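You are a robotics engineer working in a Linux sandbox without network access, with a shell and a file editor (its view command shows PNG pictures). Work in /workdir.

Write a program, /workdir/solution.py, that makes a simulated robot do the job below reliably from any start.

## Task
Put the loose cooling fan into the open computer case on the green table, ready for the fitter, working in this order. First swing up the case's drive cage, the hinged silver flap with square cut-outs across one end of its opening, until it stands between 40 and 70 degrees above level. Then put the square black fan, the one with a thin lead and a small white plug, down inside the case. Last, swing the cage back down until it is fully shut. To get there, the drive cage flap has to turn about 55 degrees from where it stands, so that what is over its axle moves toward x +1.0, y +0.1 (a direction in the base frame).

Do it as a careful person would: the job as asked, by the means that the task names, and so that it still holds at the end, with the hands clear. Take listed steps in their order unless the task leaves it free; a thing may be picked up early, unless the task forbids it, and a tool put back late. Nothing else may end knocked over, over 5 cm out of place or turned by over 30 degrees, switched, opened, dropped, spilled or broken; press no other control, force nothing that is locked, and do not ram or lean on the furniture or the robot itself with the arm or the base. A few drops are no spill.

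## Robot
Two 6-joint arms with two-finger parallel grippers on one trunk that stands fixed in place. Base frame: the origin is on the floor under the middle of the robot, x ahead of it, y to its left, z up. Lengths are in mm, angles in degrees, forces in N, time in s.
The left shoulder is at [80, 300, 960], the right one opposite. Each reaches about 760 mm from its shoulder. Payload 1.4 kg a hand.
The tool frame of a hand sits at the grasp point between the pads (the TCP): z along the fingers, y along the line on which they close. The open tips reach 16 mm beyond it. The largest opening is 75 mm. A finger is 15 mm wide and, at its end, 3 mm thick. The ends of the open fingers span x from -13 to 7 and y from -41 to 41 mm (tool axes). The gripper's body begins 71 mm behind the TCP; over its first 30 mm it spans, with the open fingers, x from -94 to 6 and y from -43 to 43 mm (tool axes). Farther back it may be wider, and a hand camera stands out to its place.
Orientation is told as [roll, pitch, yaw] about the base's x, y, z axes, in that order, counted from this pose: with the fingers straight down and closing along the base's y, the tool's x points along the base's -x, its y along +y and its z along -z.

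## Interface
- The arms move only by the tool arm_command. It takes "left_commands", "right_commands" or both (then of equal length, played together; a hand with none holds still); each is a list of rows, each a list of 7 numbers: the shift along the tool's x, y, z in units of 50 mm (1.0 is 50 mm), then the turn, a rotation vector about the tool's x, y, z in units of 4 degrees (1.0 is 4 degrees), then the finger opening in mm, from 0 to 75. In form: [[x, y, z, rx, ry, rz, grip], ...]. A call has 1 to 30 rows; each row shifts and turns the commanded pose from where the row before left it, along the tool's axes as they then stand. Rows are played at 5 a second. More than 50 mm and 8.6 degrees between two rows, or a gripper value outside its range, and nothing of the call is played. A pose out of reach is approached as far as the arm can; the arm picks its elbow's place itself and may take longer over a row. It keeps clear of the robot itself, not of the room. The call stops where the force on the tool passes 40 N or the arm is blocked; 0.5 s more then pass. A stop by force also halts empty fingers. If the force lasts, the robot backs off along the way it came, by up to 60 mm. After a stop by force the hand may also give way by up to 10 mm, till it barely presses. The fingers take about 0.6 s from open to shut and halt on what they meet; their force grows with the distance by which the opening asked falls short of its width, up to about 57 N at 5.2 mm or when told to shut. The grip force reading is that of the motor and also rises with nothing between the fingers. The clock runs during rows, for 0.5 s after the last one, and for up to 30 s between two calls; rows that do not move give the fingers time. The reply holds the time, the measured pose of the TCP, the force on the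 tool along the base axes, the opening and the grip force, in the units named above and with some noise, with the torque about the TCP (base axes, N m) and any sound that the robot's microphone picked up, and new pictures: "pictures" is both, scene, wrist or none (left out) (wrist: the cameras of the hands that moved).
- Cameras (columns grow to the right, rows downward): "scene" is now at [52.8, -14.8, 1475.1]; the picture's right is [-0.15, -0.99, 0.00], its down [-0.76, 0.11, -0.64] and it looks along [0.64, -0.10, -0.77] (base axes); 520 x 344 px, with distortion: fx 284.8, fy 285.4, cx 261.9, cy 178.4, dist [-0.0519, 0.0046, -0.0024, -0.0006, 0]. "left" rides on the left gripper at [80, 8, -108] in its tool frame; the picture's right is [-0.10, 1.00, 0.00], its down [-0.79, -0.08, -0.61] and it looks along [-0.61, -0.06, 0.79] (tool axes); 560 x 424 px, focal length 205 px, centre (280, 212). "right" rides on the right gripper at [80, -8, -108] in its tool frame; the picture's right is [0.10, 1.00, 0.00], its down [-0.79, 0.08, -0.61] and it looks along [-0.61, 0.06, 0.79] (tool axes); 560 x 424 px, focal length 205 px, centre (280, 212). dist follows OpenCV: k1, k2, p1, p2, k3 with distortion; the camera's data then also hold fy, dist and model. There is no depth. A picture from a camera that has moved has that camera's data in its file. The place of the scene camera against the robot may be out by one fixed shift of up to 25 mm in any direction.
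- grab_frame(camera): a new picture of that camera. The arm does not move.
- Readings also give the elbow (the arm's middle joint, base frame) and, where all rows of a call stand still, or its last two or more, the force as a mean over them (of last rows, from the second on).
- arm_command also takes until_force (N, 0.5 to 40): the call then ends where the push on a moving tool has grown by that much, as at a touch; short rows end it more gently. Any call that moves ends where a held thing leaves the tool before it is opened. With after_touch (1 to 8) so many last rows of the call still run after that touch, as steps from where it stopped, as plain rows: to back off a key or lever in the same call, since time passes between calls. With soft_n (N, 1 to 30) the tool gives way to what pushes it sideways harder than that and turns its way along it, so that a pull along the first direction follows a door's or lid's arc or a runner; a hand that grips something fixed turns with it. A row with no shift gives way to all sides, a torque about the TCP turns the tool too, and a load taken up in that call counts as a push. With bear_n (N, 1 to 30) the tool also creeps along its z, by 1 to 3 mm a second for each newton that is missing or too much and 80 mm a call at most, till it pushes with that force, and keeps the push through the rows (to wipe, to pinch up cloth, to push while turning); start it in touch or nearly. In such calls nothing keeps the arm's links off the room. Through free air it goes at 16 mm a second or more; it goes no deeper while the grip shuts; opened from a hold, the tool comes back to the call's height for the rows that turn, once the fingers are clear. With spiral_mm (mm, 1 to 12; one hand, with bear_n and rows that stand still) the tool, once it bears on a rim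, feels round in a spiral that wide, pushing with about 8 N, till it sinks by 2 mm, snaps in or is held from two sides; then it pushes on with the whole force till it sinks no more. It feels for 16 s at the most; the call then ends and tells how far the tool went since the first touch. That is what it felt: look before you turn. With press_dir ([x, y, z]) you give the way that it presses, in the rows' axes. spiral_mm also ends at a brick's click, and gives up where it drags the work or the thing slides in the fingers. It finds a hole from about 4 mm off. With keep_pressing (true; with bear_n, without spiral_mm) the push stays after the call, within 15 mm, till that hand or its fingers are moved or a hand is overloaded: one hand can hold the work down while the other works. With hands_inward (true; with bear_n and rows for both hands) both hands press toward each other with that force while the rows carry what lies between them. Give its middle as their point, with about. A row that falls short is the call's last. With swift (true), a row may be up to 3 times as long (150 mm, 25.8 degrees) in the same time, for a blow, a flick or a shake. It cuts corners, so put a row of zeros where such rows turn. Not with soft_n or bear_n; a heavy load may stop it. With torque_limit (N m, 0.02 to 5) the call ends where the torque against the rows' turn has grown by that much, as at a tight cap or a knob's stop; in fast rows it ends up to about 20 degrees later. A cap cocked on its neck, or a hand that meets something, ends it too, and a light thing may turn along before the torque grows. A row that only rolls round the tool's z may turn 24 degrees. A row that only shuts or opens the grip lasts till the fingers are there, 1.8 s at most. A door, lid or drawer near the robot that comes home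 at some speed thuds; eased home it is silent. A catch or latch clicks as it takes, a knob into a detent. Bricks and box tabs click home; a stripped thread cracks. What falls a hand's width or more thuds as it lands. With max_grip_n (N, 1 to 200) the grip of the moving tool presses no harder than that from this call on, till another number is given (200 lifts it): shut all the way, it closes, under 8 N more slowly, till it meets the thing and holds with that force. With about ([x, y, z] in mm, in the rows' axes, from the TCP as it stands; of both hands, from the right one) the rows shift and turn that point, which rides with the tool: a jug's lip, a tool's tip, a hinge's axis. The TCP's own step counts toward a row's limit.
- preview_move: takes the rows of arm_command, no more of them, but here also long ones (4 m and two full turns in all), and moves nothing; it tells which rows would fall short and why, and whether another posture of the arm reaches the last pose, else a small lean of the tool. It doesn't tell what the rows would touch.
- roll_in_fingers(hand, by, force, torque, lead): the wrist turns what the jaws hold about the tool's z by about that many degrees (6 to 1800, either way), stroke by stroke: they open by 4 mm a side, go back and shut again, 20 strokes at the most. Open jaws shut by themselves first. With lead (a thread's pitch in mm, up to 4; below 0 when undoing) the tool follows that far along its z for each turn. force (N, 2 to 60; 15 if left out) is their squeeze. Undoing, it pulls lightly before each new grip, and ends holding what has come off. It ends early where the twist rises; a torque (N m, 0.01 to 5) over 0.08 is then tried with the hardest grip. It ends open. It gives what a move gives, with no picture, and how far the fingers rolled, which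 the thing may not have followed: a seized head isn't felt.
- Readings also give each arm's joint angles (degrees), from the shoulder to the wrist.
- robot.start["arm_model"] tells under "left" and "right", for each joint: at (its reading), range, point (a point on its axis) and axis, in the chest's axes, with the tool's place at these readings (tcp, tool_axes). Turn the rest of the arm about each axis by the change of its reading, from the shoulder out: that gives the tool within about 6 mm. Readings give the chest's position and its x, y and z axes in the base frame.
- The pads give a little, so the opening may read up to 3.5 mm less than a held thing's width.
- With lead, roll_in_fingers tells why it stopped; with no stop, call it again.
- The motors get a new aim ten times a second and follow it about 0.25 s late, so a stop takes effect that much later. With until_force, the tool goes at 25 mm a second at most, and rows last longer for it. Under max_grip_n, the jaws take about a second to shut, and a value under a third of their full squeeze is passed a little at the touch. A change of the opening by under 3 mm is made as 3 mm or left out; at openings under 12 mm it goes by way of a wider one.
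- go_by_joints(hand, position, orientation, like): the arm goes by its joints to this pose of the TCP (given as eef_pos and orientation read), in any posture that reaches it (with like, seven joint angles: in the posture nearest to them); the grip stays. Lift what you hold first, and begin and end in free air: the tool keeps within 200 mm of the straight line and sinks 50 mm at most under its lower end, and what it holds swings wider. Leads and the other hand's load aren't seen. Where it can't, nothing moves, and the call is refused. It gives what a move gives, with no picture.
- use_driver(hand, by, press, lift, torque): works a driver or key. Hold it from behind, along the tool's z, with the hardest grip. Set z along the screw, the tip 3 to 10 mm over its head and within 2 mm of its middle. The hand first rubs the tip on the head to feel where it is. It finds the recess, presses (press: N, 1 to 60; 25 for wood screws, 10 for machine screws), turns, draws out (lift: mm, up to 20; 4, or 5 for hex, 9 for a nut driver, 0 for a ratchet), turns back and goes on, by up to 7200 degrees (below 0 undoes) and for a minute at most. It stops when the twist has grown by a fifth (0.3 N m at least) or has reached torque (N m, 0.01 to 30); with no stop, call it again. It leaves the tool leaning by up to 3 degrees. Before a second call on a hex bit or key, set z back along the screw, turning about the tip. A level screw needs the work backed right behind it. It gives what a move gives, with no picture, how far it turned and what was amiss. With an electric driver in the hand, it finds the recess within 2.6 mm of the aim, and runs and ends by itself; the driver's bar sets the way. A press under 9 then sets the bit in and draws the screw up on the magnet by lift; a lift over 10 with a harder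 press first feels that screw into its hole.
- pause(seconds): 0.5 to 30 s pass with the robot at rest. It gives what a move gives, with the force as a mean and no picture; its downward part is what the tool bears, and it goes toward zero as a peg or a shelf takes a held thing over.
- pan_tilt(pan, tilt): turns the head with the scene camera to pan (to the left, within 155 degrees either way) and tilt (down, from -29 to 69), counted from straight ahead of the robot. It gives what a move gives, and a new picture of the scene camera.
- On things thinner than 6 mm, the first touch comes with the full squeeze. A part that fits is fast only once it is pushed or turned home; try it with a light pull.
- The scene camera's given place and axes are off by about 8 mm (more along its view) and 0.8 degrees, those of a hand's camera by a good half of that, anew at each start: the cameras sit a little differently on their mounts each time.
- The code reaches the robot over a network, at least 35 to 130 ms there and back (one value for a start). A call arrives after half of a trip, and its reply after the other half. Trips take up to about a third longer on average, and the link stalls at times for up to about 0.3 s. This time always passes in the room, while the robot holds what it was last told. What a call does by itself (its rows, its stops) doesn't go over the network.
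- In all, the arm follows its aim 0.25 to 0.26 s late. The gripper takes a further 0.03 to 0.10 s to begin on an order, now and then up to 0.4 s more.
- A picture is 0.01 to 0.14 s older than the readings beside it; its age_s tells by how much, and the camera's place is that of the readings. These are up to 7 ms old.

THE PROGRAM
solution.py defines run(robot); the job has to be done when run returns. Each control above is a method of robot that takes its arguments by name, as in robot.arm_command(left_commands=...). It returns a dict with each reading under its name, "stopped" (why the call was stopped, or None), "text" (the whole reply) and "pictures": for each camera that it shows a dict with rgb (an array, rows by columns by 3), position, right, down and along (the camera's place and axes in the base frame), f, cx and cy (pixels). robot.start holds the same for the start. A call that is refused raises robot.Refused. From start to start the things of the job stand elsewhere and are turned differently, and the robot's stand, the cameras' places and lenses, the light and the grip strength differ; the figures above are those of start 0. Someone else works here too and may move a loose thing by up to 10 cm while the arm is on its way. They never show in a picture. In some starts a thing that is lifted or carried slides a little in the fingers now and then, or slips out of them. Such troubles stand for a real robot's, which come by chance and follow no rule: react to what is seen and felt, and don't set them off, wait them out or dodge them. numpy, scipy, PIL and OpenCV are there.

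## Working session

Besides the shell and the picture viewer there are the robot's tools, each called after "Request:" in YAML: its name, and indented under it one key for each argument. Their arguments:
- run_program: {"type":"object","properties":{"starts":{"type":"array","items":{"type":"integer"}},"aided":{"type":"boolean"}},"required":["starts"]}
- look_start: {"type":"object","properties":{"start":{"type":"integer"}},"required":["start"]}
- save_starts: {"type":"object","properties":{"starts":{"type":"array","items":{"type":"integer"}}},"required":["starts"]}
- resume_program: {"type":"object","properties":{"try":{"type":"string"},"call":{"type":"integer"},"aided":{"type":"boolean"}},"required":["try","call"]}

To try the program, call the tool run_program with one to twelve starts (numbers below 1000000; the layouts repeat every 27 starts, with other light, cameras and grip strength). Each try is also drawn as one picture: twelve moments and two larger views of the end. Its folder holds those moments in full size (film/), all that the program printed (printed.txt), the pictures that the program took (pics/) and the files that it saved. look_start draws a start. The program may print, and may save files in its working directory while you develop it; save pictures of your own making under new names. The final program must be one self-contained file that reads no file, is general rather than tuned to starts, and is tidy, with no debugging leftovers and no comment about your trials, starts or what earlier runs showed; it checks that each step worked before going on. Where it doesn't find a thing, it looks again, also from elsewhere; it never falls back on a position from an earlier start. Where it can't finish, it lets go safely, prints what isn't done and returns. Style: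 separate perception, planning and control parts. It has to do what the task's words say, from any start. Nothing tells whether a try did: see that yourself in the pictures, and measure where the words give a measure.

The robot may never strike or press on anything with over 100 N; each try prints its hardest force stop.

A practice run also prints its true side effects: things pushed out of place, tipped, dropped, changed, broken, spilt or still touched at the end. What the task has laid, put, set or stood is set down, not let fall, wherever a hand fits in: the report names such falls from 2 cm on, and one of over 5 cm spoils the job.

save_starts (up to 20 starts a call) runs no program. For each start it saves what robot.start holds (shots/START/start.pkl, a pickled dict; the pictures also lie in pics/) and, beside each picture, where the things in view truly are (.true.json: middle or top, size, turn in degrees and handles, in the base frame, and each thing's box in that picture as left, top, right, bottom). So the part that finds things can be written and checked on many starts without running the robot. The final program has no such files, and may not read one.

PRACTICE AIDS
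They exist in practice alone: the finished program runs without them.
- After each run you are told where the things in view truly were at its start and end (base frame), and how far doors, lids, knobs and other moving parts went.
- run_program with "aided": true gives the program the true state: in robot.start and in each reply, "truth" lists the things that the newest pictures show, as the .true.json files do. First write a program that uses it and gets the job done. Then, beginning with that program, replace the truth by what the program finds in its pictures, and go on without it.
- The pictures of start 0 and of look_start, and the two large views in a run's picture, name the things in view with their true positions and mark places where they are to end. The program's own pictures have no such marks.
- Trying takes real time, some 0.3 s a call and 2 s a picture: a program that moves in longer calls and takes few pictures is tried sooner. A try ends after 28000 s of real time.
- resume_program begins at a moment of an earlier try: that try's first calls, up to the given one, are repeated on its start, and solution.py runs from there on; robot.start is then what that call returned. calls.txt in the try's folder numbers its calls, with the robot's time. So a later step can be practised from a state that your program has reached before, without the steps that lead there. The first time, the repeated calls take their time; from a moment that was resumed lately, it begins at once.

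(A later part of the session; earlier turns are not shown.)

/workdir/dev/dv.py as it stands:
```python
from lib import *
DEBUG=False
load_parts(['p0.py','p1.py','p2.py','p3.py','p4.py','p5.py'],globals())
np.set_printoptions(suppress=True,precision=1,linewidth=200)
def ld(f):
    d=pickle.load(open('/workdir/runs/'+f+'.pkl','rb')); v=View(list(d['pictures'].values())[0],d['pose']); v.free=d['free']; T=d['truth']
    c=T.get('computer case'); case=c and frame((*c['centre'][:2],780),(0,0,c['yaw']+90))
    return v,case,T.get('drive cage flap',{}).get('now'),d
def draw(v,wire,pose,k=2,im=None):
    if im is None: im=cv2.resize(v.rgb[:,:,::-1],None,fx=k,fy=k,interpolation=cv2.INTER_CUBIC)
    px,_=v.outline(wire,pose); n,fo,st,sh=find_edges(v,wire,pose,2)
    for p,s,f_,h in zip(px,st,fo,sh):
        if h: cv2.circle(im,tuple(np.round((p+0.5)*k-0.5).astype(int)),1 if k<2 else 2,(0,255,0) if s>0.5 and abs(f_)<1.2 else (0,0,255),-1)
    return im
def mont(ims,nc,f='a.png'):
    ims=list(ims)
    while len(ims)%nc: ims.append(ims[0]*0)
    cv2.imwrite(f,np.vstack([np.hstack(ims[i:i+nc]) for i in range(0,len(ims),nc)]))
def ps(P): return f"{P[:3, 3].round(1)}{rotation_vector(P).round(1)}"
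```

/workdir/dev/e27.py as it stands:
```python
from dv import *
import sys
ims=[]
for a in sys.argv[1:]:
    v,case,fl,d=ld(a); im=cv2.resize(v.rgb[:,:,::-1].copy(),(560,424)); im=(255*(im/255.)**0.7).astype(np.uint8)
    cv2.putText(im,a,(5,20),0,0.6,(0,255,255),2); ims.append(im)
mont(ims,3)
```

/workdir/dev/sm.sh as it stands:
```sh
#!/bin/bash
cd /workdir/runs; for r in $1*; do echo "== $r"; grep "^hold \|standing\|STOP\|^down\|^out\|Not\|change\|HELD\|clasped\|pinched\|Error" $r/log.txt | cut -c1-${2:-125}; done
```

Request:
run_program:
  starts: [2,24,19,14,7,12]
  aided: true

```text
start 2: the program ran to its end; ended at 332 s after 178 calls; force stops 0; side effects: none; picture: runs/035_start2/film.png
truly, at the start (base frame, mm): drive cage flap middle [613.0, 296.0, 932.0], turned to -0.0 degrees (shut 0.0, open 95.0); case fan middle [564.0, -46.0, 792.0], turned -151.0 degrees; computer case middle [522.0, 309.0, 860.0], turned -85.0 degrees; processor fan rotor middle [453.0, 283.0, 844.0], turned to -0.0 degrees (shut 0.0, open 360.0); card slot cover middle [358.0, 186.0, 841.0], turned -85.0 degrees; low-profile memory module middle [525.0, 289.0, 805.0], turned -85.0 degrees; fan plug middle [470.0, -104.0, 783.0], turned -180.0 degrees; dust brush middle [677.0, -210.0, 786.0], turned -180.0 degrees; graphics card middle [692.0, -342.0, 787.0], turned -180.0 degrees; fan rotor middle [564.0, -46.0, 794.0], turned to -0.0 degrees (shut 0.0, open 360.0); fan lead middle [502.0, -14.0, 781.0]; top grey drawer cabinet drawer middle [528.0, -230.0, 537.0], slid to 0.0 (shut 0.0, open 315.0); pass stamp middle [680.0, -30.0, 815.0], turned -100.0 degrees; top blue drawer cabinet drawer middle [528.0, 110.0, 537.0], slid to 0.0 (shut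 0.0, open 315.0)
truly, at the end (base frame, mm): drive cage flap middle [613.0, 296.0, 932.0], turned to -0.0 degrees (shut 0.0, open 95.0); case fan middle [433.0, 200.0, 843.0], turned -161.0 degrees; computer case middle [522.0, 309.0, 860.0], turned -85.0 degrees; power supply fan rotor middle [347.0, 417.0, 883.0], turned to -0.0 degrees (shut 0.0, open 360.0); processor fan rotor middle [453.0, 283.0, 844.0], turned to 0.0 degrees (shut 0.0, open 360.0); fan lead middle [409.0, 211.0, 862.0]; card slot cover middle [358.0, 186.0, 841.0], turned -85.0 degrees; fan rotor middle [433.0, 198.0, 843.0], turned to 176.3 degrees (shut 0.0, open 360.0); low-profile memory module middle [526.0, 289.0, 805.0], turned -85.0 degrees; kitchen scale middle [530.0, 620.0, 789.0], turned -90.0 degrees; graphics card middle [692.0, -342.0, 787.0], turned -180.0 degrees
truly, parts that move: drive cage flap turns from 0 (shut) to 95 (open) degrees: -0 at the start, -0 to 57.7 on the way, -0 at the end; processor fan rotor turns from 0 (shut) to 360 (open) degrees: -0 at the start, -0 to -0 on the way, 0 at the end; fan rotor turns from 0 (shut) to 360 (open) degrees: -0 at the start, -25.3 to 176.3 on the way, 176.3 at the end; top grey drawer cabinet drawer slides from 0 (shut) to 315 (open) mm: 0 at the start, 0 to 0 on the way, 0 at the end; top blue drawer cabinet drawer slides from 0 (shut) to 315 (open) mm: 0 at the start, 0 to 0 on the way, 0 at the end; power supply fan rotor turns from 0 (shut) to 360 (open) degrees: 0 at the start, 0 to 0 on the way, -0 at the end; kitchen scale tare button slides from 0 (shut) to 2 (open) mm: -0 at the start, -0 to -0 on the way, -0 at the end

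start 24: the program ran to its end; ended at 523 s after 279 calls; force stops 0; side effects: none; picture: runs/035_start24/film.png
truly, at the start (base frame, mm): drive cage flap middle [770.0, 144.0, 932.0], turned to -0.0 degrees (shut 0.0, open 95.0); case fan middle [630.0, -125.0, 792.0], turned 68.0 degrees; computer case middle [681.0, 169.0, 860.0], turned -93.0 degrees; power supply fan rotor middle [521.0, 299.0, 883.0], turned to 0.0 degrees (shut 0.0, open 360.0); fan plug middle [620.0, -254.0, 782.0], turned 180.0 degrees; card slot cover middle [503.0, 68.0, 841.0], turned -93.0 degrees; processor fan rotor middle [609.0, 152.0, 844.0], turned to -0.0 degrees (shut 0.0, open 360.0); fan rotor middle [630.0, -125.0, 794.0], turned to -0.0 degrees (shut 0.0, open 360.0); fan lead middle [677.0, -204.0, 782.0]; low-profile memory module middle [682.0, 149.0, 805.0], turned -93.0 degrees; kitchen scale middle [680.0, 470.0, 789.0], turned -90.0 degrees; dust brush middle [827.0, -360.0, 786.0], turned -180.0 degrees
truly, at the end (base frame, mm): drive cage flap middle [770.0, 144.0, 932.0], turned to -0.0 degrees (shut 0.0, open 95.0); case fan middle [551.0, 68.0, 843.0], turned 2.0 degrees; computer case middle [681.0, 169.0, 860.0], turned -93.0 degrees; power supply fan rotor middle [521.0, 299.0, 883.0], turned to 0.0 degrees (shut 0.0, open 360.0)
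truly, parts that move: drive cage flap turns from 0 (shut) to 95 (open) degrees: -0 at the start, -0 to 54.9 on the way, -0 at the end; power supply fan rotor turns from 0 (shut) to 360 (open) degrees: 0 at the start, 0 to 0 on the way, 0 at the end; processor fan rotor turns from 0 (shut) to 360 (open) degrees: -0 at the start, -8 to 20.6 on the way, -7.8 at the end; fan rotor turns from 0 (shut) to 360 (open) degrees: -0 at the start, -9.8 to 41.2 on the way, 41.2 at the end; kitchen scale tare button slides from 0 (shut) to 2 (open) mm: -0 at the start, -0 to -0 on the way, -0 at the end; top blue drawer cabinet drawer slides from 0 (shut) to 315 (open) mm: 0 at the start, 0 to 0 on the way, 0 at the end; top grey drawer cabinet drawer slides from 0 (shut) to 315 (open) mm: 0 at the start, 0 to 0 on the way, 0 at the end; second blue drawer cabinet drawer slides from 0 (shut) to 315 (open) mm: 0 at the start, 0 to 0 on the way, 0 at the end

start 19: the program ran to its end; ended at 427 s after 237 calls; force stops 0; side effects: none; picture: runs/035_start19/film.png
truly, at the start (base frame, mm): drive cage flap middle [766.0, 123.0, 932.0], turned to -0.0 degrees (shut 0.0, open 95.0); case fan middle [600.0, -161.0, 792.0], turned 49.0 degrees; computer case middle [676.0, 145.0, 860.0], turned -91.0 degrees; power supply fan rotor middle [512.0, 269.0, 883.0], turned to 0.0 degrees (shut 0.0, open 360.0); fan plug middle [570.0, -254.0, 783.0], turned -180.0 degrees; fan lead middle [594.0, -227.0, 799.0]; fan rotor middle [600.0, -161.0, 794.0], turned to -0.0 degrees (shut 0.0, open 360.0); kitchen scale tare button middle [544.0, 415.0, 799.0], slid to -0.0 (shut 0.0, open 2.0); card slot cover middle [501.0, 37.0, 841.0], turned -91.0 degrees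; processor fan rotor middle [605.0, 125.0, 844.0], turned to -0.0 degrees (shut 0.0, open 360.0); kitchen scale middle [630.0, 470.0, 789.0], turned -90.0 degrees; dust brush middle [777.0, -360.0, 786.0], turned -180.0 degrees; pass stamp middle [780.0, -180.0, 815.0], turned -100.0 degrees; low-profile memory module middle [678.0, 125.0, 805.0], turned -91.0 degrees; top grey drawer cabinet drawer middle [628.0, -380.0, 537.0], slid to 0.0 (shut 0.0, open 315.0); graphics card middle [792.0, -492.0, 787.0], turned -180.0 degrees
truly, at the end (base frame, mm): drive cage flap middle [766.0, 123.0, 932.0], turned to -0.0 degrees (shut 0.0, open 95.0); case fan middle [580.0, 67.0, 838.0], turned -3.0 degrees; computer case middle [676.0, 145.0, 860.0], turned -91.0 degrees; power supply fan rotor middle [512.0, 269.0, 883.0], turned to -0.1 degrees (shut 0.0, open 360.0); kitchen scale tare button middle [544.0, 415.0, 799.0], slid to -0.0 (shut 0.0, open 2.0); kitchen scale middle [630.0, 470.0, 789.0], turned -90.0 degrees
truly, parts that move: drive cage flap turns from 0 (shut) to 95 (open) degrees: -0 at the start, -0 to 58.1 on the way, -0 at the end; power supply fan rotor turns from 0 (shut) to 360 (open) degrees: 0 at the start, -0.1 to 0 on the way, -0.1 at the end; fan rotor turns from 0 (shut) to 360 (open) degrees: -0 at the start, -16.5 to 253.4 on the way, 246 at the end; kitchen scale tare button slides from 0 (shut) to 2 (open) mm: -0 at the start, -0 to -0 on the way, -0 at the end; processor fan rotor turns from 0 (shut) to 360 (open) degrees: -0 at the start, -0 to -0 on the way, 0 at the end; top grey drawer cabinet drawer slides from 0 (shut) to 315 (open) mm: 0 at the start, 0 to 0 on the way, 0 at the end; top blue drawer cabinet drawer slides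 from 0 (shut) to 315 (open) mm: 0 at the start, 0 to 0 on the way, 0 at the end; second blue drawer cabinet drawer slides from 0 (shut) to 315 (open) mm: 0 at the start, 0 to 0 on the way, 0 at the end

start 14: the program ran to its end; ended at 312 s after 151 calls; force stops 0; side effects: none; picture: runs/035_start14/film.png
truly, at the start (base frame, mm): drive cage flap middle [725.0, 11.0, 932.0], turned to -0.0 degrees (shut 0.0, open 95.0); case fan middle [494.0, -224.0, 792.0], turned 27.0 degrees; computer case middle [635.0, 32.0, 860.0], turned -90.0 degrees; kitchen scale tare button middle [494.0, 315.0, 799.0], slid to -0.0 (shut 0.0, open 2.0); fan lead middle [511.0, -306.0, 812.0]; fan rotor middle [494.0, -224.0, 794.0], turned to -0.0 degrees (shut 0.0, open 360.0); power supply fan rotor middle [469.0, 154.0, 883.0], turned to 0.0 degrees (shut 0.0, open 360.0); fan plug middle [520.0, -354.0, 782.0], turned 180.0 degrees; kitchen scale middle [580.0, 370.0, 789.0], turned -90.0 degrees; card slot cover middle [462.0, -78.0, 841.0], turned -90.0 degrees; processor fan rotor middle [564.0, 11.0, 844.0], turned to -0.0 degrees (shut 0.0, open 360.0); pass stamp middle [730.0, -280.0, 815.0], turned -100.0 degrees; low-profile memory module middle [637.0, 12.0, 805.0], turned -90.0 degrees; top blue drawer cabinet drawer middle [578.0, -140.0, 537.0], slid to 0.0 (shut 0.0, open 315.0); top grey drawer cabinet drawer middle [578.0, -480.0, 537.0], slid to 0.0 (shut 0.0, open 315.0)
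truly, at the end (base frame, mm): drive cage flap middle [744.0, 11.0, 981.0], turned to 51.4 degrees (shut 0.0, open 95.0); case fan middle [506.0, -291.0, 823.0], turned -24.0 degrees; computer case middle [635.0, 31.0, 860.0], turned -90.0 degrees; fan rotor middle [506.0, -292.0, 823.0], turned to 36.3 degrees (shut 0.0, open 360.0); fan lead middle [504.0, -311.0, 786.0]; power supply fan rotor middle [469.0, 153.0, 883.0], turned to 0.0 degrees (shut 0.0, open 360.0); kitchen scale middle [580.0, 370.0, 789.0], turned -90.0 degrees; dust brush middle [727.0, -460.0, 786.0], turned -180.0 degrees; card slot cover middle [462.0, -78.0, 841.0], turned -90.0 degrees
truly, parts that move: drive cage flap turns from 0 (shut) to 95 (open) degrees: -0 at the start, -0 to 52.1 on the way, 51.4 at the end; kitchen scale tare button slides from 0 (shut) to 2 (open) mm: -0 at the start, -0 to -0 on the way, -0 at the end; fan rotor turns from 0 (shut) to 360 (open) degrees: -0 at the start, -0 to 46.4 on the way, 36.3 at the end; power supply fan rotor turns from 0 (shut) to 360 (open) degrees: 0 at the start, 0 to 0 on the way, 0 at the end; processor fan rotor turns from 0 (shut) to 360 (open) degrees: -0 at the start, -0 to -0 on the way, 0 at the end; top blue drawer cabinet drawer slides from 0 (shut) to 315 (open) mm: 0 at the start, 0 to 0 on the way, 0 at the end; top grey drawer cabinet drawer slides from 0 (shut) to 315 (open) mm: 0 at the start, 0 to 0 on the way, 0 at the end; second blue drawer cabinet drawer slides from 0 (shut) to 315 (open) mm: 0 at the start, 0 to 0 on the way, 0 at the end

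start 7: the program ran to its end; ended at 396 s after 216 calls; force stops 0; side effects: none; picture: runs/035_start7/film.png
truly, at the start (base frame, mm): drive cage flap middle [775.0, 61.0, 932.0], turned to -0.0 degrees (shut 0.0, open 95.0); case fan middle [565.0, -172.0, 792.0], turned -61.0 degrees; computer case middle [685.0, 82.0, 860.0], turned -90.0 degrees; power supply fan rotor middle [519.0, 204.0, 883.0], turned to 0.0 degrees (shut 0.0, open 360.0); fan lead middle [514.0, -234.0, 781.0]; kitchen scale tare button middle [544.0, 365.0, 799.0], slid to -0.0 (shut 0.0, open 2.0); fan plug middle [570.0, -304.0, 783.0], turned 180.0 degrees; fan rotor middle [565.0, -172.0, 794.0], turned to -0.0 degrees (shut 0.0, open 360.0); kitchen scale middle [630.0, 420.0, 789.0], turned -90.0 degrees; card slot cover middle [512.0, -28.0, 841.0], turned -90.0 degrees; processor fan rotor middle [614.0, 61.0, 844.0], turned to -0.0 degrees (shut 0.0, open 360.0); low-profile memory module middle [687.0, 62.0, 805.0], turned -90.0 degrees; dust brush middle [777.0, -410.0, 786.0], turned -180.0 degrees; pass stamp middle [780.0, -230.0, 815.0], turned -100.0 degrees; top grey drawer cabinet drawer middle [628.0, -430.0, 537.0], slid to 0.0 (shut 0.0, open 315.0)
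truly, at the end (base frame, mm): drive cage flap middle [775.0, 61.0, 932.0], turned to -0.0 degrees (shut 0.0, open 95.0); case fan middle [585.0, -21.0, 843.0], turned 91.0 degrees; computer case middle [685.0, 82.0, 860.0], turned -90.0 degrees; power supply fan rotor middle [519.0, 204.0, 883.0], turned to 0.0 degrees (shut 0.0, open 360.0); kitchen scale middle [630.0, 420.0, 789.0], turned -90.0 degrees
truly, parts that move: drive cage flap turns from 0 (shut) to 95 (open) degrees: -0 at the start, -0 to 53.8 on the way, -0 at the end; power supply fan rotor turns from 0 (shut) to 360 (open) degrees: 0 at the start, 0 to 0 on the way, 0 at the end; kitchen scale tare button slides from 0 (shut) to 2 (open) mm: -0 at the start, -0 to -0 on the way, -0 at the end; fan rotor turns from 0 (shut) to 360 (open) degrees: -0 at the start, -193.8 to 17.7 on the way, -193.6 at the end; processor fan rotor turns from 0 (shut) to 360 (open) degrees: -0 at the start, -0 to -0 on the way, 0 at the end; top grey drawer cabinet drawer slides from 0 (shut) to 315 (open) mm: 0 at the start, 0 to 0 on the way, 0 at the end; top blue drawer cabinet drawer slides from 0 (shut) to 315 (open) mm: 0 at the start, 0 to 0 on the way, 0 at the end; second blue drawer cabinet drawer slides from 0 (shut) to 315 (open) mm: 0 at the start, 0 to 0 on the way, 0 at the end

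start 12: the program ran to its end; ended at 393 s after 210 calls; force stops 0; side effects: none; picture: runs/035_start12/film.png
truly, at the start (base frame, mm): drive cage flap middle [742.0, 105.0, 932.0], turned to -0.0 degrees (shut 0.0, open 95.0); case fan middle [670.0, -184.0, 792.0], turned -55.0 degrees; computer case middle [654.0, 133.0, 860.0], turned -95.0 degrees; power supply fan rotor middle [499.0, 269.0, 883.0], turned to 0.0 degrees (shut 0.0, open 360.0); fan plug middle [570.0, -254.0, 783.0], turned -180.0 degrees; fan lead middle [562.0, -193.0, 782.0]; card slot cover middle [472.0, 39.0, 841.0], turned -95.0 degrees; fan rotor middle [670.0, -184.0, 794.0], turned to 0.0 degrees (shut 0.0, open 360.0); processor fan rotor middle [582.0, 119.0, 844.0], turned to -0.0 degrees (shut 0.0, open 360.0); kitchen scale middle [630.0, 470.0, 789.0], turned -90.0 degrees; dust brush middle [777.0, -360.0, 786.0], turned -180.0 degrees; low-profile memory module middle [654.0, 113.0, 805.0], turned -95.0 degrees; pass stamp middle [780.0, -180.0, 815.0], turned -100.0 degrees; top grey drawer cabinet drawer middle [628.0, -380.0, 537.0], slid to 0.0 (shut 0.0, open 315.0); graphics card middle [792.0, -492.0, 787.0], turned -180.0 degrees
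truly, at the end (base frame, mm): drive cage flap middle [742.0, 105.0, 932.0], turned to -0.0 degrees (shut 0.0, open 95.0); case fan middle [544.0, 42.0, 843.0], turned -94.0 degrees; computer case middle [654.0, 133.0, 860.0], turned -95.0 degrees; power supply fan rotor middle [499.0, 269.0, 883.0], turned to 0.0 degrees (shut 0.0, open 360.0); kitchen scale middle [630.0, 470.0, 789.0], turned -90.0 degrees
truly, parts that move: drive cage flap turns from 0 (shut) to 95 (open) degrees: -0 at the start, -0 to 55.4 on the way, -0 at the end; power supply fan rotor turns from 0 (shut) to 360 (open) degrees: 0 at the start, 0 to 0 on the way, 0 at the end; fan rotor turns from 0 (shut) to 360 (open) degrees: 0 at the start, -17.4 to 152.1 on the way, 145.7 at the end; processor fan rotor turns from 0 (shut) to 360 (open) degrees: -0 at the start, -0 to -0 on the way, -0 at the end; top grey drawer cabinet drawer slides from 0 (shut) to 315 (open) mm: 0 at the start, 0 to 0 on the way, 0 at the end; kitchen scale tare button slides from 0 (shut) to 2 (open) mm: -0 at the start, -0 to -0 on the way, -0 at the end; top blue drawer cabinet drawer slides from 0 (shut) to 315 (open) mm: 0 at the start, 0 to 0 on the way, 0 at the end; second blue drawer cabinet drawer slides from 0 (shut) to 315 (open) mm: 0 at the start, 0 to 0 on the way, 0 at the end
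```

```bash
cd /workdir/dev; ./sm.sh 035 118
```

```text
== 035_start12
standing 23 90 180 35 90 [-60.   0. -15.]
pinched 1.3 [8.5 1.8 0.4] [ -9.4  -1.2 -18.9]
STOPPED right None [4.8, 1.7, -2.7]
STOPPED right None [-4.1, -0.3, 0.3]
out true [652.0, -184.0, 792.0] y-58.0 t0 z[ 0. 25.]
standing 21 90 180 35 90 [-40.   0.   0.]
pinched 1.3 [9.2 1.1 0.4] [ -9.3  -0.3 -13.4]
hold (0, 32, 0) [22. 24. 25. 27. 27. 28.]
clasped 23.9 [-3.   0.3  0.7][ 0.  -0.3  0.2]
down 0 fan [ -93. -100.   64.] t87 true [-100. -100.   63.] t91 z[ 23. 103.]
out true [544.0, 42.0, 843.0] y-94.0 t90 z[ 23. 103.]
change 0.88
== 035_start14
standing 68 270 0 5 0 [  0. -60.   0.]
pinched 1.4 [ 1.7  3.1 -0.2] [ -2.5  -1.5 -18.5]
STOPPED right None [1.9, -0.3, 0.5]
out true [492.0, -284.0, 792.0] y14.0 t0 z[ 0. 25.] plug [516.0, -357.0, 785.0]
standing 10 90 180 5 90 [ 20.   0. -30.]
pinched 1.4 [ 3.5 -3.  -0.2] [ -2.4   1.5 -16.7]
STOPPED right None [-0.5, -2.1, 2.7]
hold (0, 20, 0) [ 8.  9. 12. 14. 14. 15.]
clasped 23.8 [-1.3  0.1  1.6][-0.1  0.4  0.1]
   carry 214.5 [ -79. -320.  421.] err [-4.  2.  1.] lag 47 w 23.8 HELD
out true [506.0, -291.0, 823.0] y-24.0 t90 z[ 1. 86.]
change 0.13
standing 1000
Not done: put the fan into the case; shut the drive cage. Reason: the fan lies where the hand can't take it.
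out true [506.0, -291.0, 823.0] y-24.0 t90 z[ 1. 86.]
== 035_start19
standing 15 90 180 35 90 [-20.   0.   0.]
pinched 1.1 [ 8.6  3.7 -0.7] [-11.5  -4.4 -19.7]
STOPPED right stopped in row 9 (right hand): the held thing left the tool; the commanded pose is now the measured one 
STOPPED right None [2.0, 1.4, -0.3]
STOPPED right None [3.2, 2.1, -2.5]
out true [587.0, -151.0, 792.0] y50.0 t0 z[ 0. 25.]
standing 18 90 180 35 90 [  0. -20.   0.]
pinched 1.3 [ 9.9  3.9 -1.1] [-17.5  -4.3 -33.4]
STOPPED right stopped in row 17 (right hand): the held thing left the tool; the commanded pose is now the measured one
STOPPED right None [-5.2, 0.1, 1.5]
STOPPED right None [1.1, 1.0, -0.4]
out true [585.0, -99.0, 792.0] y38.0 t0 z[ 0. 25.]
standing 64 270 0 45 90 [  20. -100.   15.]
pinched 1.1 [ 7.6  3.9 -0.7] [ -8.4   1.5 -18.5]
hold (0, 50, 0) [32. 35. 35. 36. 37. 37.]
clasped 23.3 [1.4 0.3 0.8][-0.   0.2 -0. ]
down 0 fan [-99. -97.  64.] t88 true [-96. -94.  66.] t85 z[ 22. 109.]
out true [580.0, 67.0, 838.0] y-3.0 t110 z[ 16. 101.]
change 0.84
== 035_start2
standing 15 90 180 25 90 [-20.   0. -15.]
pinched 1.4 [9.9 3.1 1.5] [ -9.4  -3.9 -20.7]
hold (25, 32, 0) [57. 58. 59. 61. 61. 61.]
clasped 24.5 [ 0.1 -1.6  1.5][ 0.3  0.  -0.1]
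   carry 227.2 [-104. -104.   70.] err [ 4.  3. 18.] lag 39 w 24.3 HELD
down 0 fan [-104. -104.   70.] t90 true [-104. -102.   73.] t90 z[ 23. 122.]
out true [433.0, 200.0, 843.0] y-161.0 t90 z[ 23. 103.]
change 0.94
== 035_start24
standing 23 180 180 45 90 [-40. -40. -15.]
pinched 1.4 [ 6.3  3.9 -0.4] [ -5.3  -4.9 -16.3]
out true [594.0, -207.0, 794.0] y1.0 t179 z[ 0. 28.] plug [619.0, -258.0, 783.0]
standing 14 270 0 25 90 [ -20. -100.    0.]
pinched 0.0 [3.6 1.7 0.5] [ -4.8  -2.6 -19.2]
out true [595.0, -208.0, 794.0] y2.0 t179 z[ 0. 28.] plug [619.0, -258.0, 783.0]
standing 12 270 0 25 90 [ -20. -100.    0.]
pinched 1.4 [ 3.8  2.6 -2.8] [ -3.2  -3.4 -12.7]
hold (25, 32, 0) [59. 61. 62. 62. 66. 66.]
clasped 24.3 [ 1.2 -1.2  0.3][-0.3  0.5 -0.2]
   carry 385.3 [-110.  -95.   79.] err [ 5.  5. 20.] lag 48 w 24.0 HELD
down 0 fan [-110.  -95.   79.] t88 true [-114. -102.   71.] t92 z[ 22. 121.]
   carry 403.0 [-91. -87. 108.] err [ 6.  4. 12.] lag 25 w 24.0 HELD
down 10 fan [-97. -93.  85.] t88 true [-106. -107.   73.] t93 z[ 23. 123.]
   carry 423.3 [-125. -100.   73.] err [-1.  3. 13.] lag 46 w 24.0 HELD
down -10 fan [-125. -100.   73.] t89 true [-128. -110.   67.] t90 z[ 19. 114.]
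out true [551.0, 69.0, 843.0] y2.0 t90 z[ 23. 103.] plug [635.0, 149.0, 856.0]
change 0.94
== 035_start7
standing 72 0 0 25 0 [  0. -60.   0.]
pinched 1.3 [7.6 5.2 1.3] [-10.5  -5.2 -23.1]
out true [566.0, -230.0, 794.0] y-77.0 t2 z[ 0. 27.] plug [570.0, -304.0, 783.0]
standing 9 90 180 15 90 [ 20.   0. -15.]
pinched 1.3 [ 6.4 -0.2  1.4] [ -8.5   1.3 -13.4]
hold (0, 38, 0) [19. 19. 20. 21. 26. 26.]
clasped 24.0 [-1.5 -1.4  0.5][ 0.1 -0.1 -0.1]
down 0 fan [-102. -102.   59.] t89 true [ -99. -102.   63.] t90 z[ 23. 103.]
out true [585.0, -21.0, 843.0] y91.0 t90 z[ 23. 103.]
change 0.89
```

```bash
cd /workdir/runs; echo 12; grep -A7 "^pinched" 035_start12/log.txt | head -9 | cut -c1-210; echo 14; grep -B3 -A3 "HELD" 035_start14/log.txt | cut -c1-150; grep -A14 "^change" 035_start14/log.txt | cut -c1-150;  grep -A9 "^pinched" 035_start14/log.txt | tail -10 | cut -c1-200; echo 24; grep -A12 "^pinched" 035_start24/log.txt | head -10 | cut -c1-200
```

```text
12
pinched 1.3 [8.5 1.8 0.4] [ -9.4  -1.2 -18.9]
  TEXT 118.6 right hand out of reach, approached as far as the arm can: row 7 (row 7: the arm is stretched; short by 6.0 mm and 5.0 degrees)
  TEXT 118.6 right hand out of reach, approached as far as the arm can: row 7 (row 7: the arm is stretched; short by 6.0 mm and 5.0 degrees)
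STOPPED right None [4.8, 1.7, -2.7]
   roll 118.6 [ 35.3  60.4 -29.1] 1.3 true [670.0, -183.0, 823.0] y-58.0 t8 z[25. 62.]
   roll 118.6 8 [ 35.3  60.4 -21.1] [0. 0. 0.] 1.3 true [670.0, -183.0, 823.0] y-58.0 t8 z[25. 62.]
  TEXT 123.0 right hand out of reach, approached as far as the arm can: row 1 (row 1: the arm is stretched; short by 5.0 mm and 2.0 degrees)
  TEXT 123.0 right hand out of reach, approached as far as the arm can: row 1 (row 1: the arm is stretched; short by 5.0 mm and 2.0 degrees)
--
14
   carry 210.4 [ -78. -321.  301.] err [-4.  1. -1.] lag 32 w 23.8 
   carry 211.8 [ -81. -321.  347.] err [-7.  1.  5.] lag 39 w 23.8 
   carry 213.1 [ -77. -321.  381.] err [-3.  1.  0.] lag 42 w 23.8 
   carry 214.5 [ -79. -320.  421.] err [-4.  2.  1.] lag 47 w 23.8 HELD
out true [506.0, -291.0, 823.0] y-24.0 t90 z[ 1. 86.]
  case fit 17 0.69 189
     trim [-2.   1.3  1.6] [642.6  36.1 769.3][ 0.   0.  -0.3]
change 0.13
scene 18 0.82 [665.   30.6 765.1][-0.3  0.3 -0.2]
   spot [ 724 -602] 0.9
   spot [ 796 -750] 0.64
   spot [ 532 -750] 0.51
   spot [ 700 -570] 0.78
   spot [ 808 -454] 0.35
  fan fit 19 0.5 216 [ 715.8 -597.5  767.5][ 9.8  3.6 81.9]
  fan fit 19 0.33 216 [ 809.5 -436.1  783.1][  3.1   5.5 159.8]
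  fan fit 19 0.53 216 [ 724.3 -601.3  762. ][ 8.2  6.8 83.3]
   spot [ 652 -566] 0.55
  fan fit 19 0.34 216 [ 708.4 -583.4  823.7][-79.5 -67.3  57.7]
  fan fit 19 0.37 240 [ 741.4 -599.   797.7][-74.7 -74.8  61. ]
   true [506.0, -291.0, 823.0] y-24.0 t90 z[ 1. 86.]
   spot [ 700 -582] 0.69
pinched 1.4 [ 3.5 -3.  -0.2] [ -2.4   1.5 -16.7]
   roll 174.9 [1.5 0.9 7.8] 1.4 true [498.0, -285.0, 832.0] y-24.0 t82 z[ 6. 97.] plug [516.0, -356.0, 785.0]
   roll 176.1 8 [ 1.  -1.   5.5] [-2.6  0.1 -8.3] 1.4 true [498.0, -282.0, 827.0] y-24.0 t87 z[ 3. 91.] plug [517.0, -355.0, 784.0]
  TEXT 180.4 right hand out of reach, approached as far as the arm can: row 2 (row 2: joint 5 at its end (1 is at the shoulder); short by 6.0 mm and 1.0 degrees)
  TEXT 180.4 right hand out of reach, approached as far as the arm can: row 2 (row 2: joint 5 at its end (1 is at the shoulder); short by 6.0 mm and 1.0 degrees)
STOPPED right None [-0.5, -2.1, 2.7]
  fan fit 14 0.79 240 [ 511.  -274.1  817.3][ -19.1 -111.6  107.1] [-3.9 18.   4. ][-0.4 -0.5 -3.9] true [503.0, -287.0, 823.0] y-24.0 t90 z[ 0. 86.] plug [514.0, -356.0, 784.0]
hold (0, 20, 0) [ 8.  9. 12. 14. 14. 15.]
clasped 23.8 [-1.3  0.1  1.6][-0.1  0.4  0.1]
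way up 2096
24
pinched 1.4 [ 6.3  3.9 -0.4] [ -5.3  -4.9 -16.3]
   roll 111.9 [0.5 2.1 6.5] 1.4 true [599.0, -154.0, 843.0] y2.0 t86 z[ 21. 105.]
   roll 113.0 8 [-0.3  1.1  2.3] [-0.2 -3.2 -3.9] 1.4 true [597.0, -155.0, 831.0] y2.0 t87 z[ 9. 94.]
   roll 114.0 13 [-1.1  0.8  1.5] [ 0.9 -4.  -5.4] 1.4 true [595.0, -153.0, 826.0] y2.0 t89 z[ 3. 89.]
   roll 114.9 18 [0.7 0.4 4. ] [ 0.2 -4.4 -9.4] 1.1 true [597.0, -153.0, 825.0] y2.0 t91 z[ 2. 87.]
  fan fit 9 0.23 235 [ 591.6 -151.8  804.8][  -6.7  126.6 -115.8] [ 7.3 29.5 10.2][-4.6 -5.9  2.2] true [594.0, -207.0, 794.0] y1.0 t179 z[ 0. 28.] plug [619.0, -258.0, 783.0]
out true [594.0, -207.0, 794.0] y1.0 t179 z[ 0. 28.] plug [619.0, -258.0, 783.0]
scene 11 0.79 [667.  163.4 812.9][-0.  -1.4 -2.1]
   spot [ 836 -506] 0.92
   spot [ 596 -210] 0.82
```

```bash
cd /workdir/runs; grep -n "way up" 035*/log.txt 03[12]*/log.txt | cut -c1-60; awk '$1==1 && $2>200 && $2<216 {printf "%s w%s | d ",$2,$4; for(i=0;i<6;i++) printf "%.1f ", $(5+i)-$(11+i); printf "| q "; for(i=0;i<6;i++) printf "%.0f ", $(11+i); print "| F",$17,$18,$19}' 035_start14/joints.txt; grep "fan fit" 035_start14/log.txt | tail -8 | cut -c1-120; grep "^scene\|^   spot" 035_start14/log.txt | tail -12 | tr '\n' ' '; cd ../dev; python3 e27.py 035_start14/v14 035_start14/v15 035_start14/v21 035_start24/v08 035_start24/v09 035_start19/v07
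```

```text
035_start12/log.txt:74:way up 2093
035_start14/log.txt:76:way up 2096
035_start19/log.txt:101:way up 2087
035_start2/log.txt:52:way up 2094
035_start24/log.txt:118:way up 2087
035_start7/log.txt:73:way up 2089
031_start0/log.txt:54:way up 2107
031_start2/log.txt:51:way up 2093
031_start8/log.txt:77:way up 2087
032_start17/log.txt:52:way up 2109
032_start18/log.txt:54:way up 2086
032_start6/log.txt:53:way up 2169
201.4 w23.8 | d -1.2 6.1 -11.5 10.1 3.3 -0.5 | q 1 41 63 62 -5 27 | F 3.6 0.5 -1.2
203.4 w23.8 | d -1.6 8.7 -16.0 12.4 3.6 -0.3 | q 1 38 56 64 -5 27 | F -1.3 0.2 -2.7
204.8 w23.8 | d -1.9 9.0 -15.6 11.6 3.9 -0.0 | q 1 30 63 56 -5 27 | F 7.6 0.5 1.0
206.2 w23.8 | d -2.1 8.0 -13.4 10.2 3.9 0.4 | q 1 21 73 46 -4 27 | F 7.2 0.9 2.2
207.6 w23.8 | d -2.4 8.0 -13.3 10.0 3.9 1.1 | q 0 11 83 35 -4 27 | F 6.1 1.1 1.4
209.0 w23.8 | d -2.6 8.3 -13.1 9.5 3.6 1.6 | q 0 4 89 26 -3 27 | F 3.0 1.4 1.1
210.4 w23.8 | d -2.7 10.2 -16.0 10.9 3.5 1.9 | q 0 4 82 33 -4 28 | F -2.5 -0.2 -4.4
211.8 w23.8 | d -2.9 13.5 -19.9 12.3 3.7 1.7 | q 0 5 71 43 -4 28 | F -4.1 0.2 -4.4
213.1 w23.8 | d -3.3 17.7 -27.8 16.1 4.4 1.4 | q 1 9 57 53 -5 28 | F -4.6 -0.5 -4.3
214.5 w23.8 | d -3.6 23.6 -67.8 21.1 5.0 0.9 | q 1 15 39 66 -5 28 | F -6.0 -0.4 -7.2
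  fan fit 13 0.91 190 [ 485.7 -284.9  778.9][  -4.7    0.5 -170. ] [-1.1  1.3  0.1][-0.   0.1 -0.1] true [492.0, -284.0,
  fan fit 14 0.79 240 [ 511.  -274.1  817.3][ -19.1 -111.6  107.1] [-3.9 18.   4. ][-0.4 -0.5 -3.9] true [503.0, -287.0,
  fan fit 19 0.5 216 [ 715.8 -597.5  767.5][ 9.8  3.6 81.9]
  fan fit 19 0.33 216 [ 809.5 -436.1  783.1][  3.1   5.5 159.8]
  fan fit 19 0.53 216 [ 724.3 -601.3  762. ][ 8.2  6.8 83.3]
  fan fit 19 0.34 216 [ 708.4 -583.4  823.7][-79.5 -67.3  57.7]
  fan fit 19 0.37 240 [ 741.4 -599.   797.7][-74.7 -74.8  61. ]
  fan fit 20 0.59 192 [ 715.9 -608.7  771.2][ 8.   4.1 84. ]
   spot [ 488 -282] 0.97    spot [ 652 -562] 0.76    spot [ 396 -186] 0.43 scene 18 0.82 [665.   30.6 765.1][-0.3  0.3 -0.2]    spot [ 724 -602] 0.9    spot [ 796 -750] 0.64    spot [ 532 -750] 0.51    spot [ 700 -570] 0.78    spot [ 808 -454] 0.35    spot [ 652 -566] 0.55    spot [ 700 -582] 0.69    spot [ 668 -750] 0.52 
```

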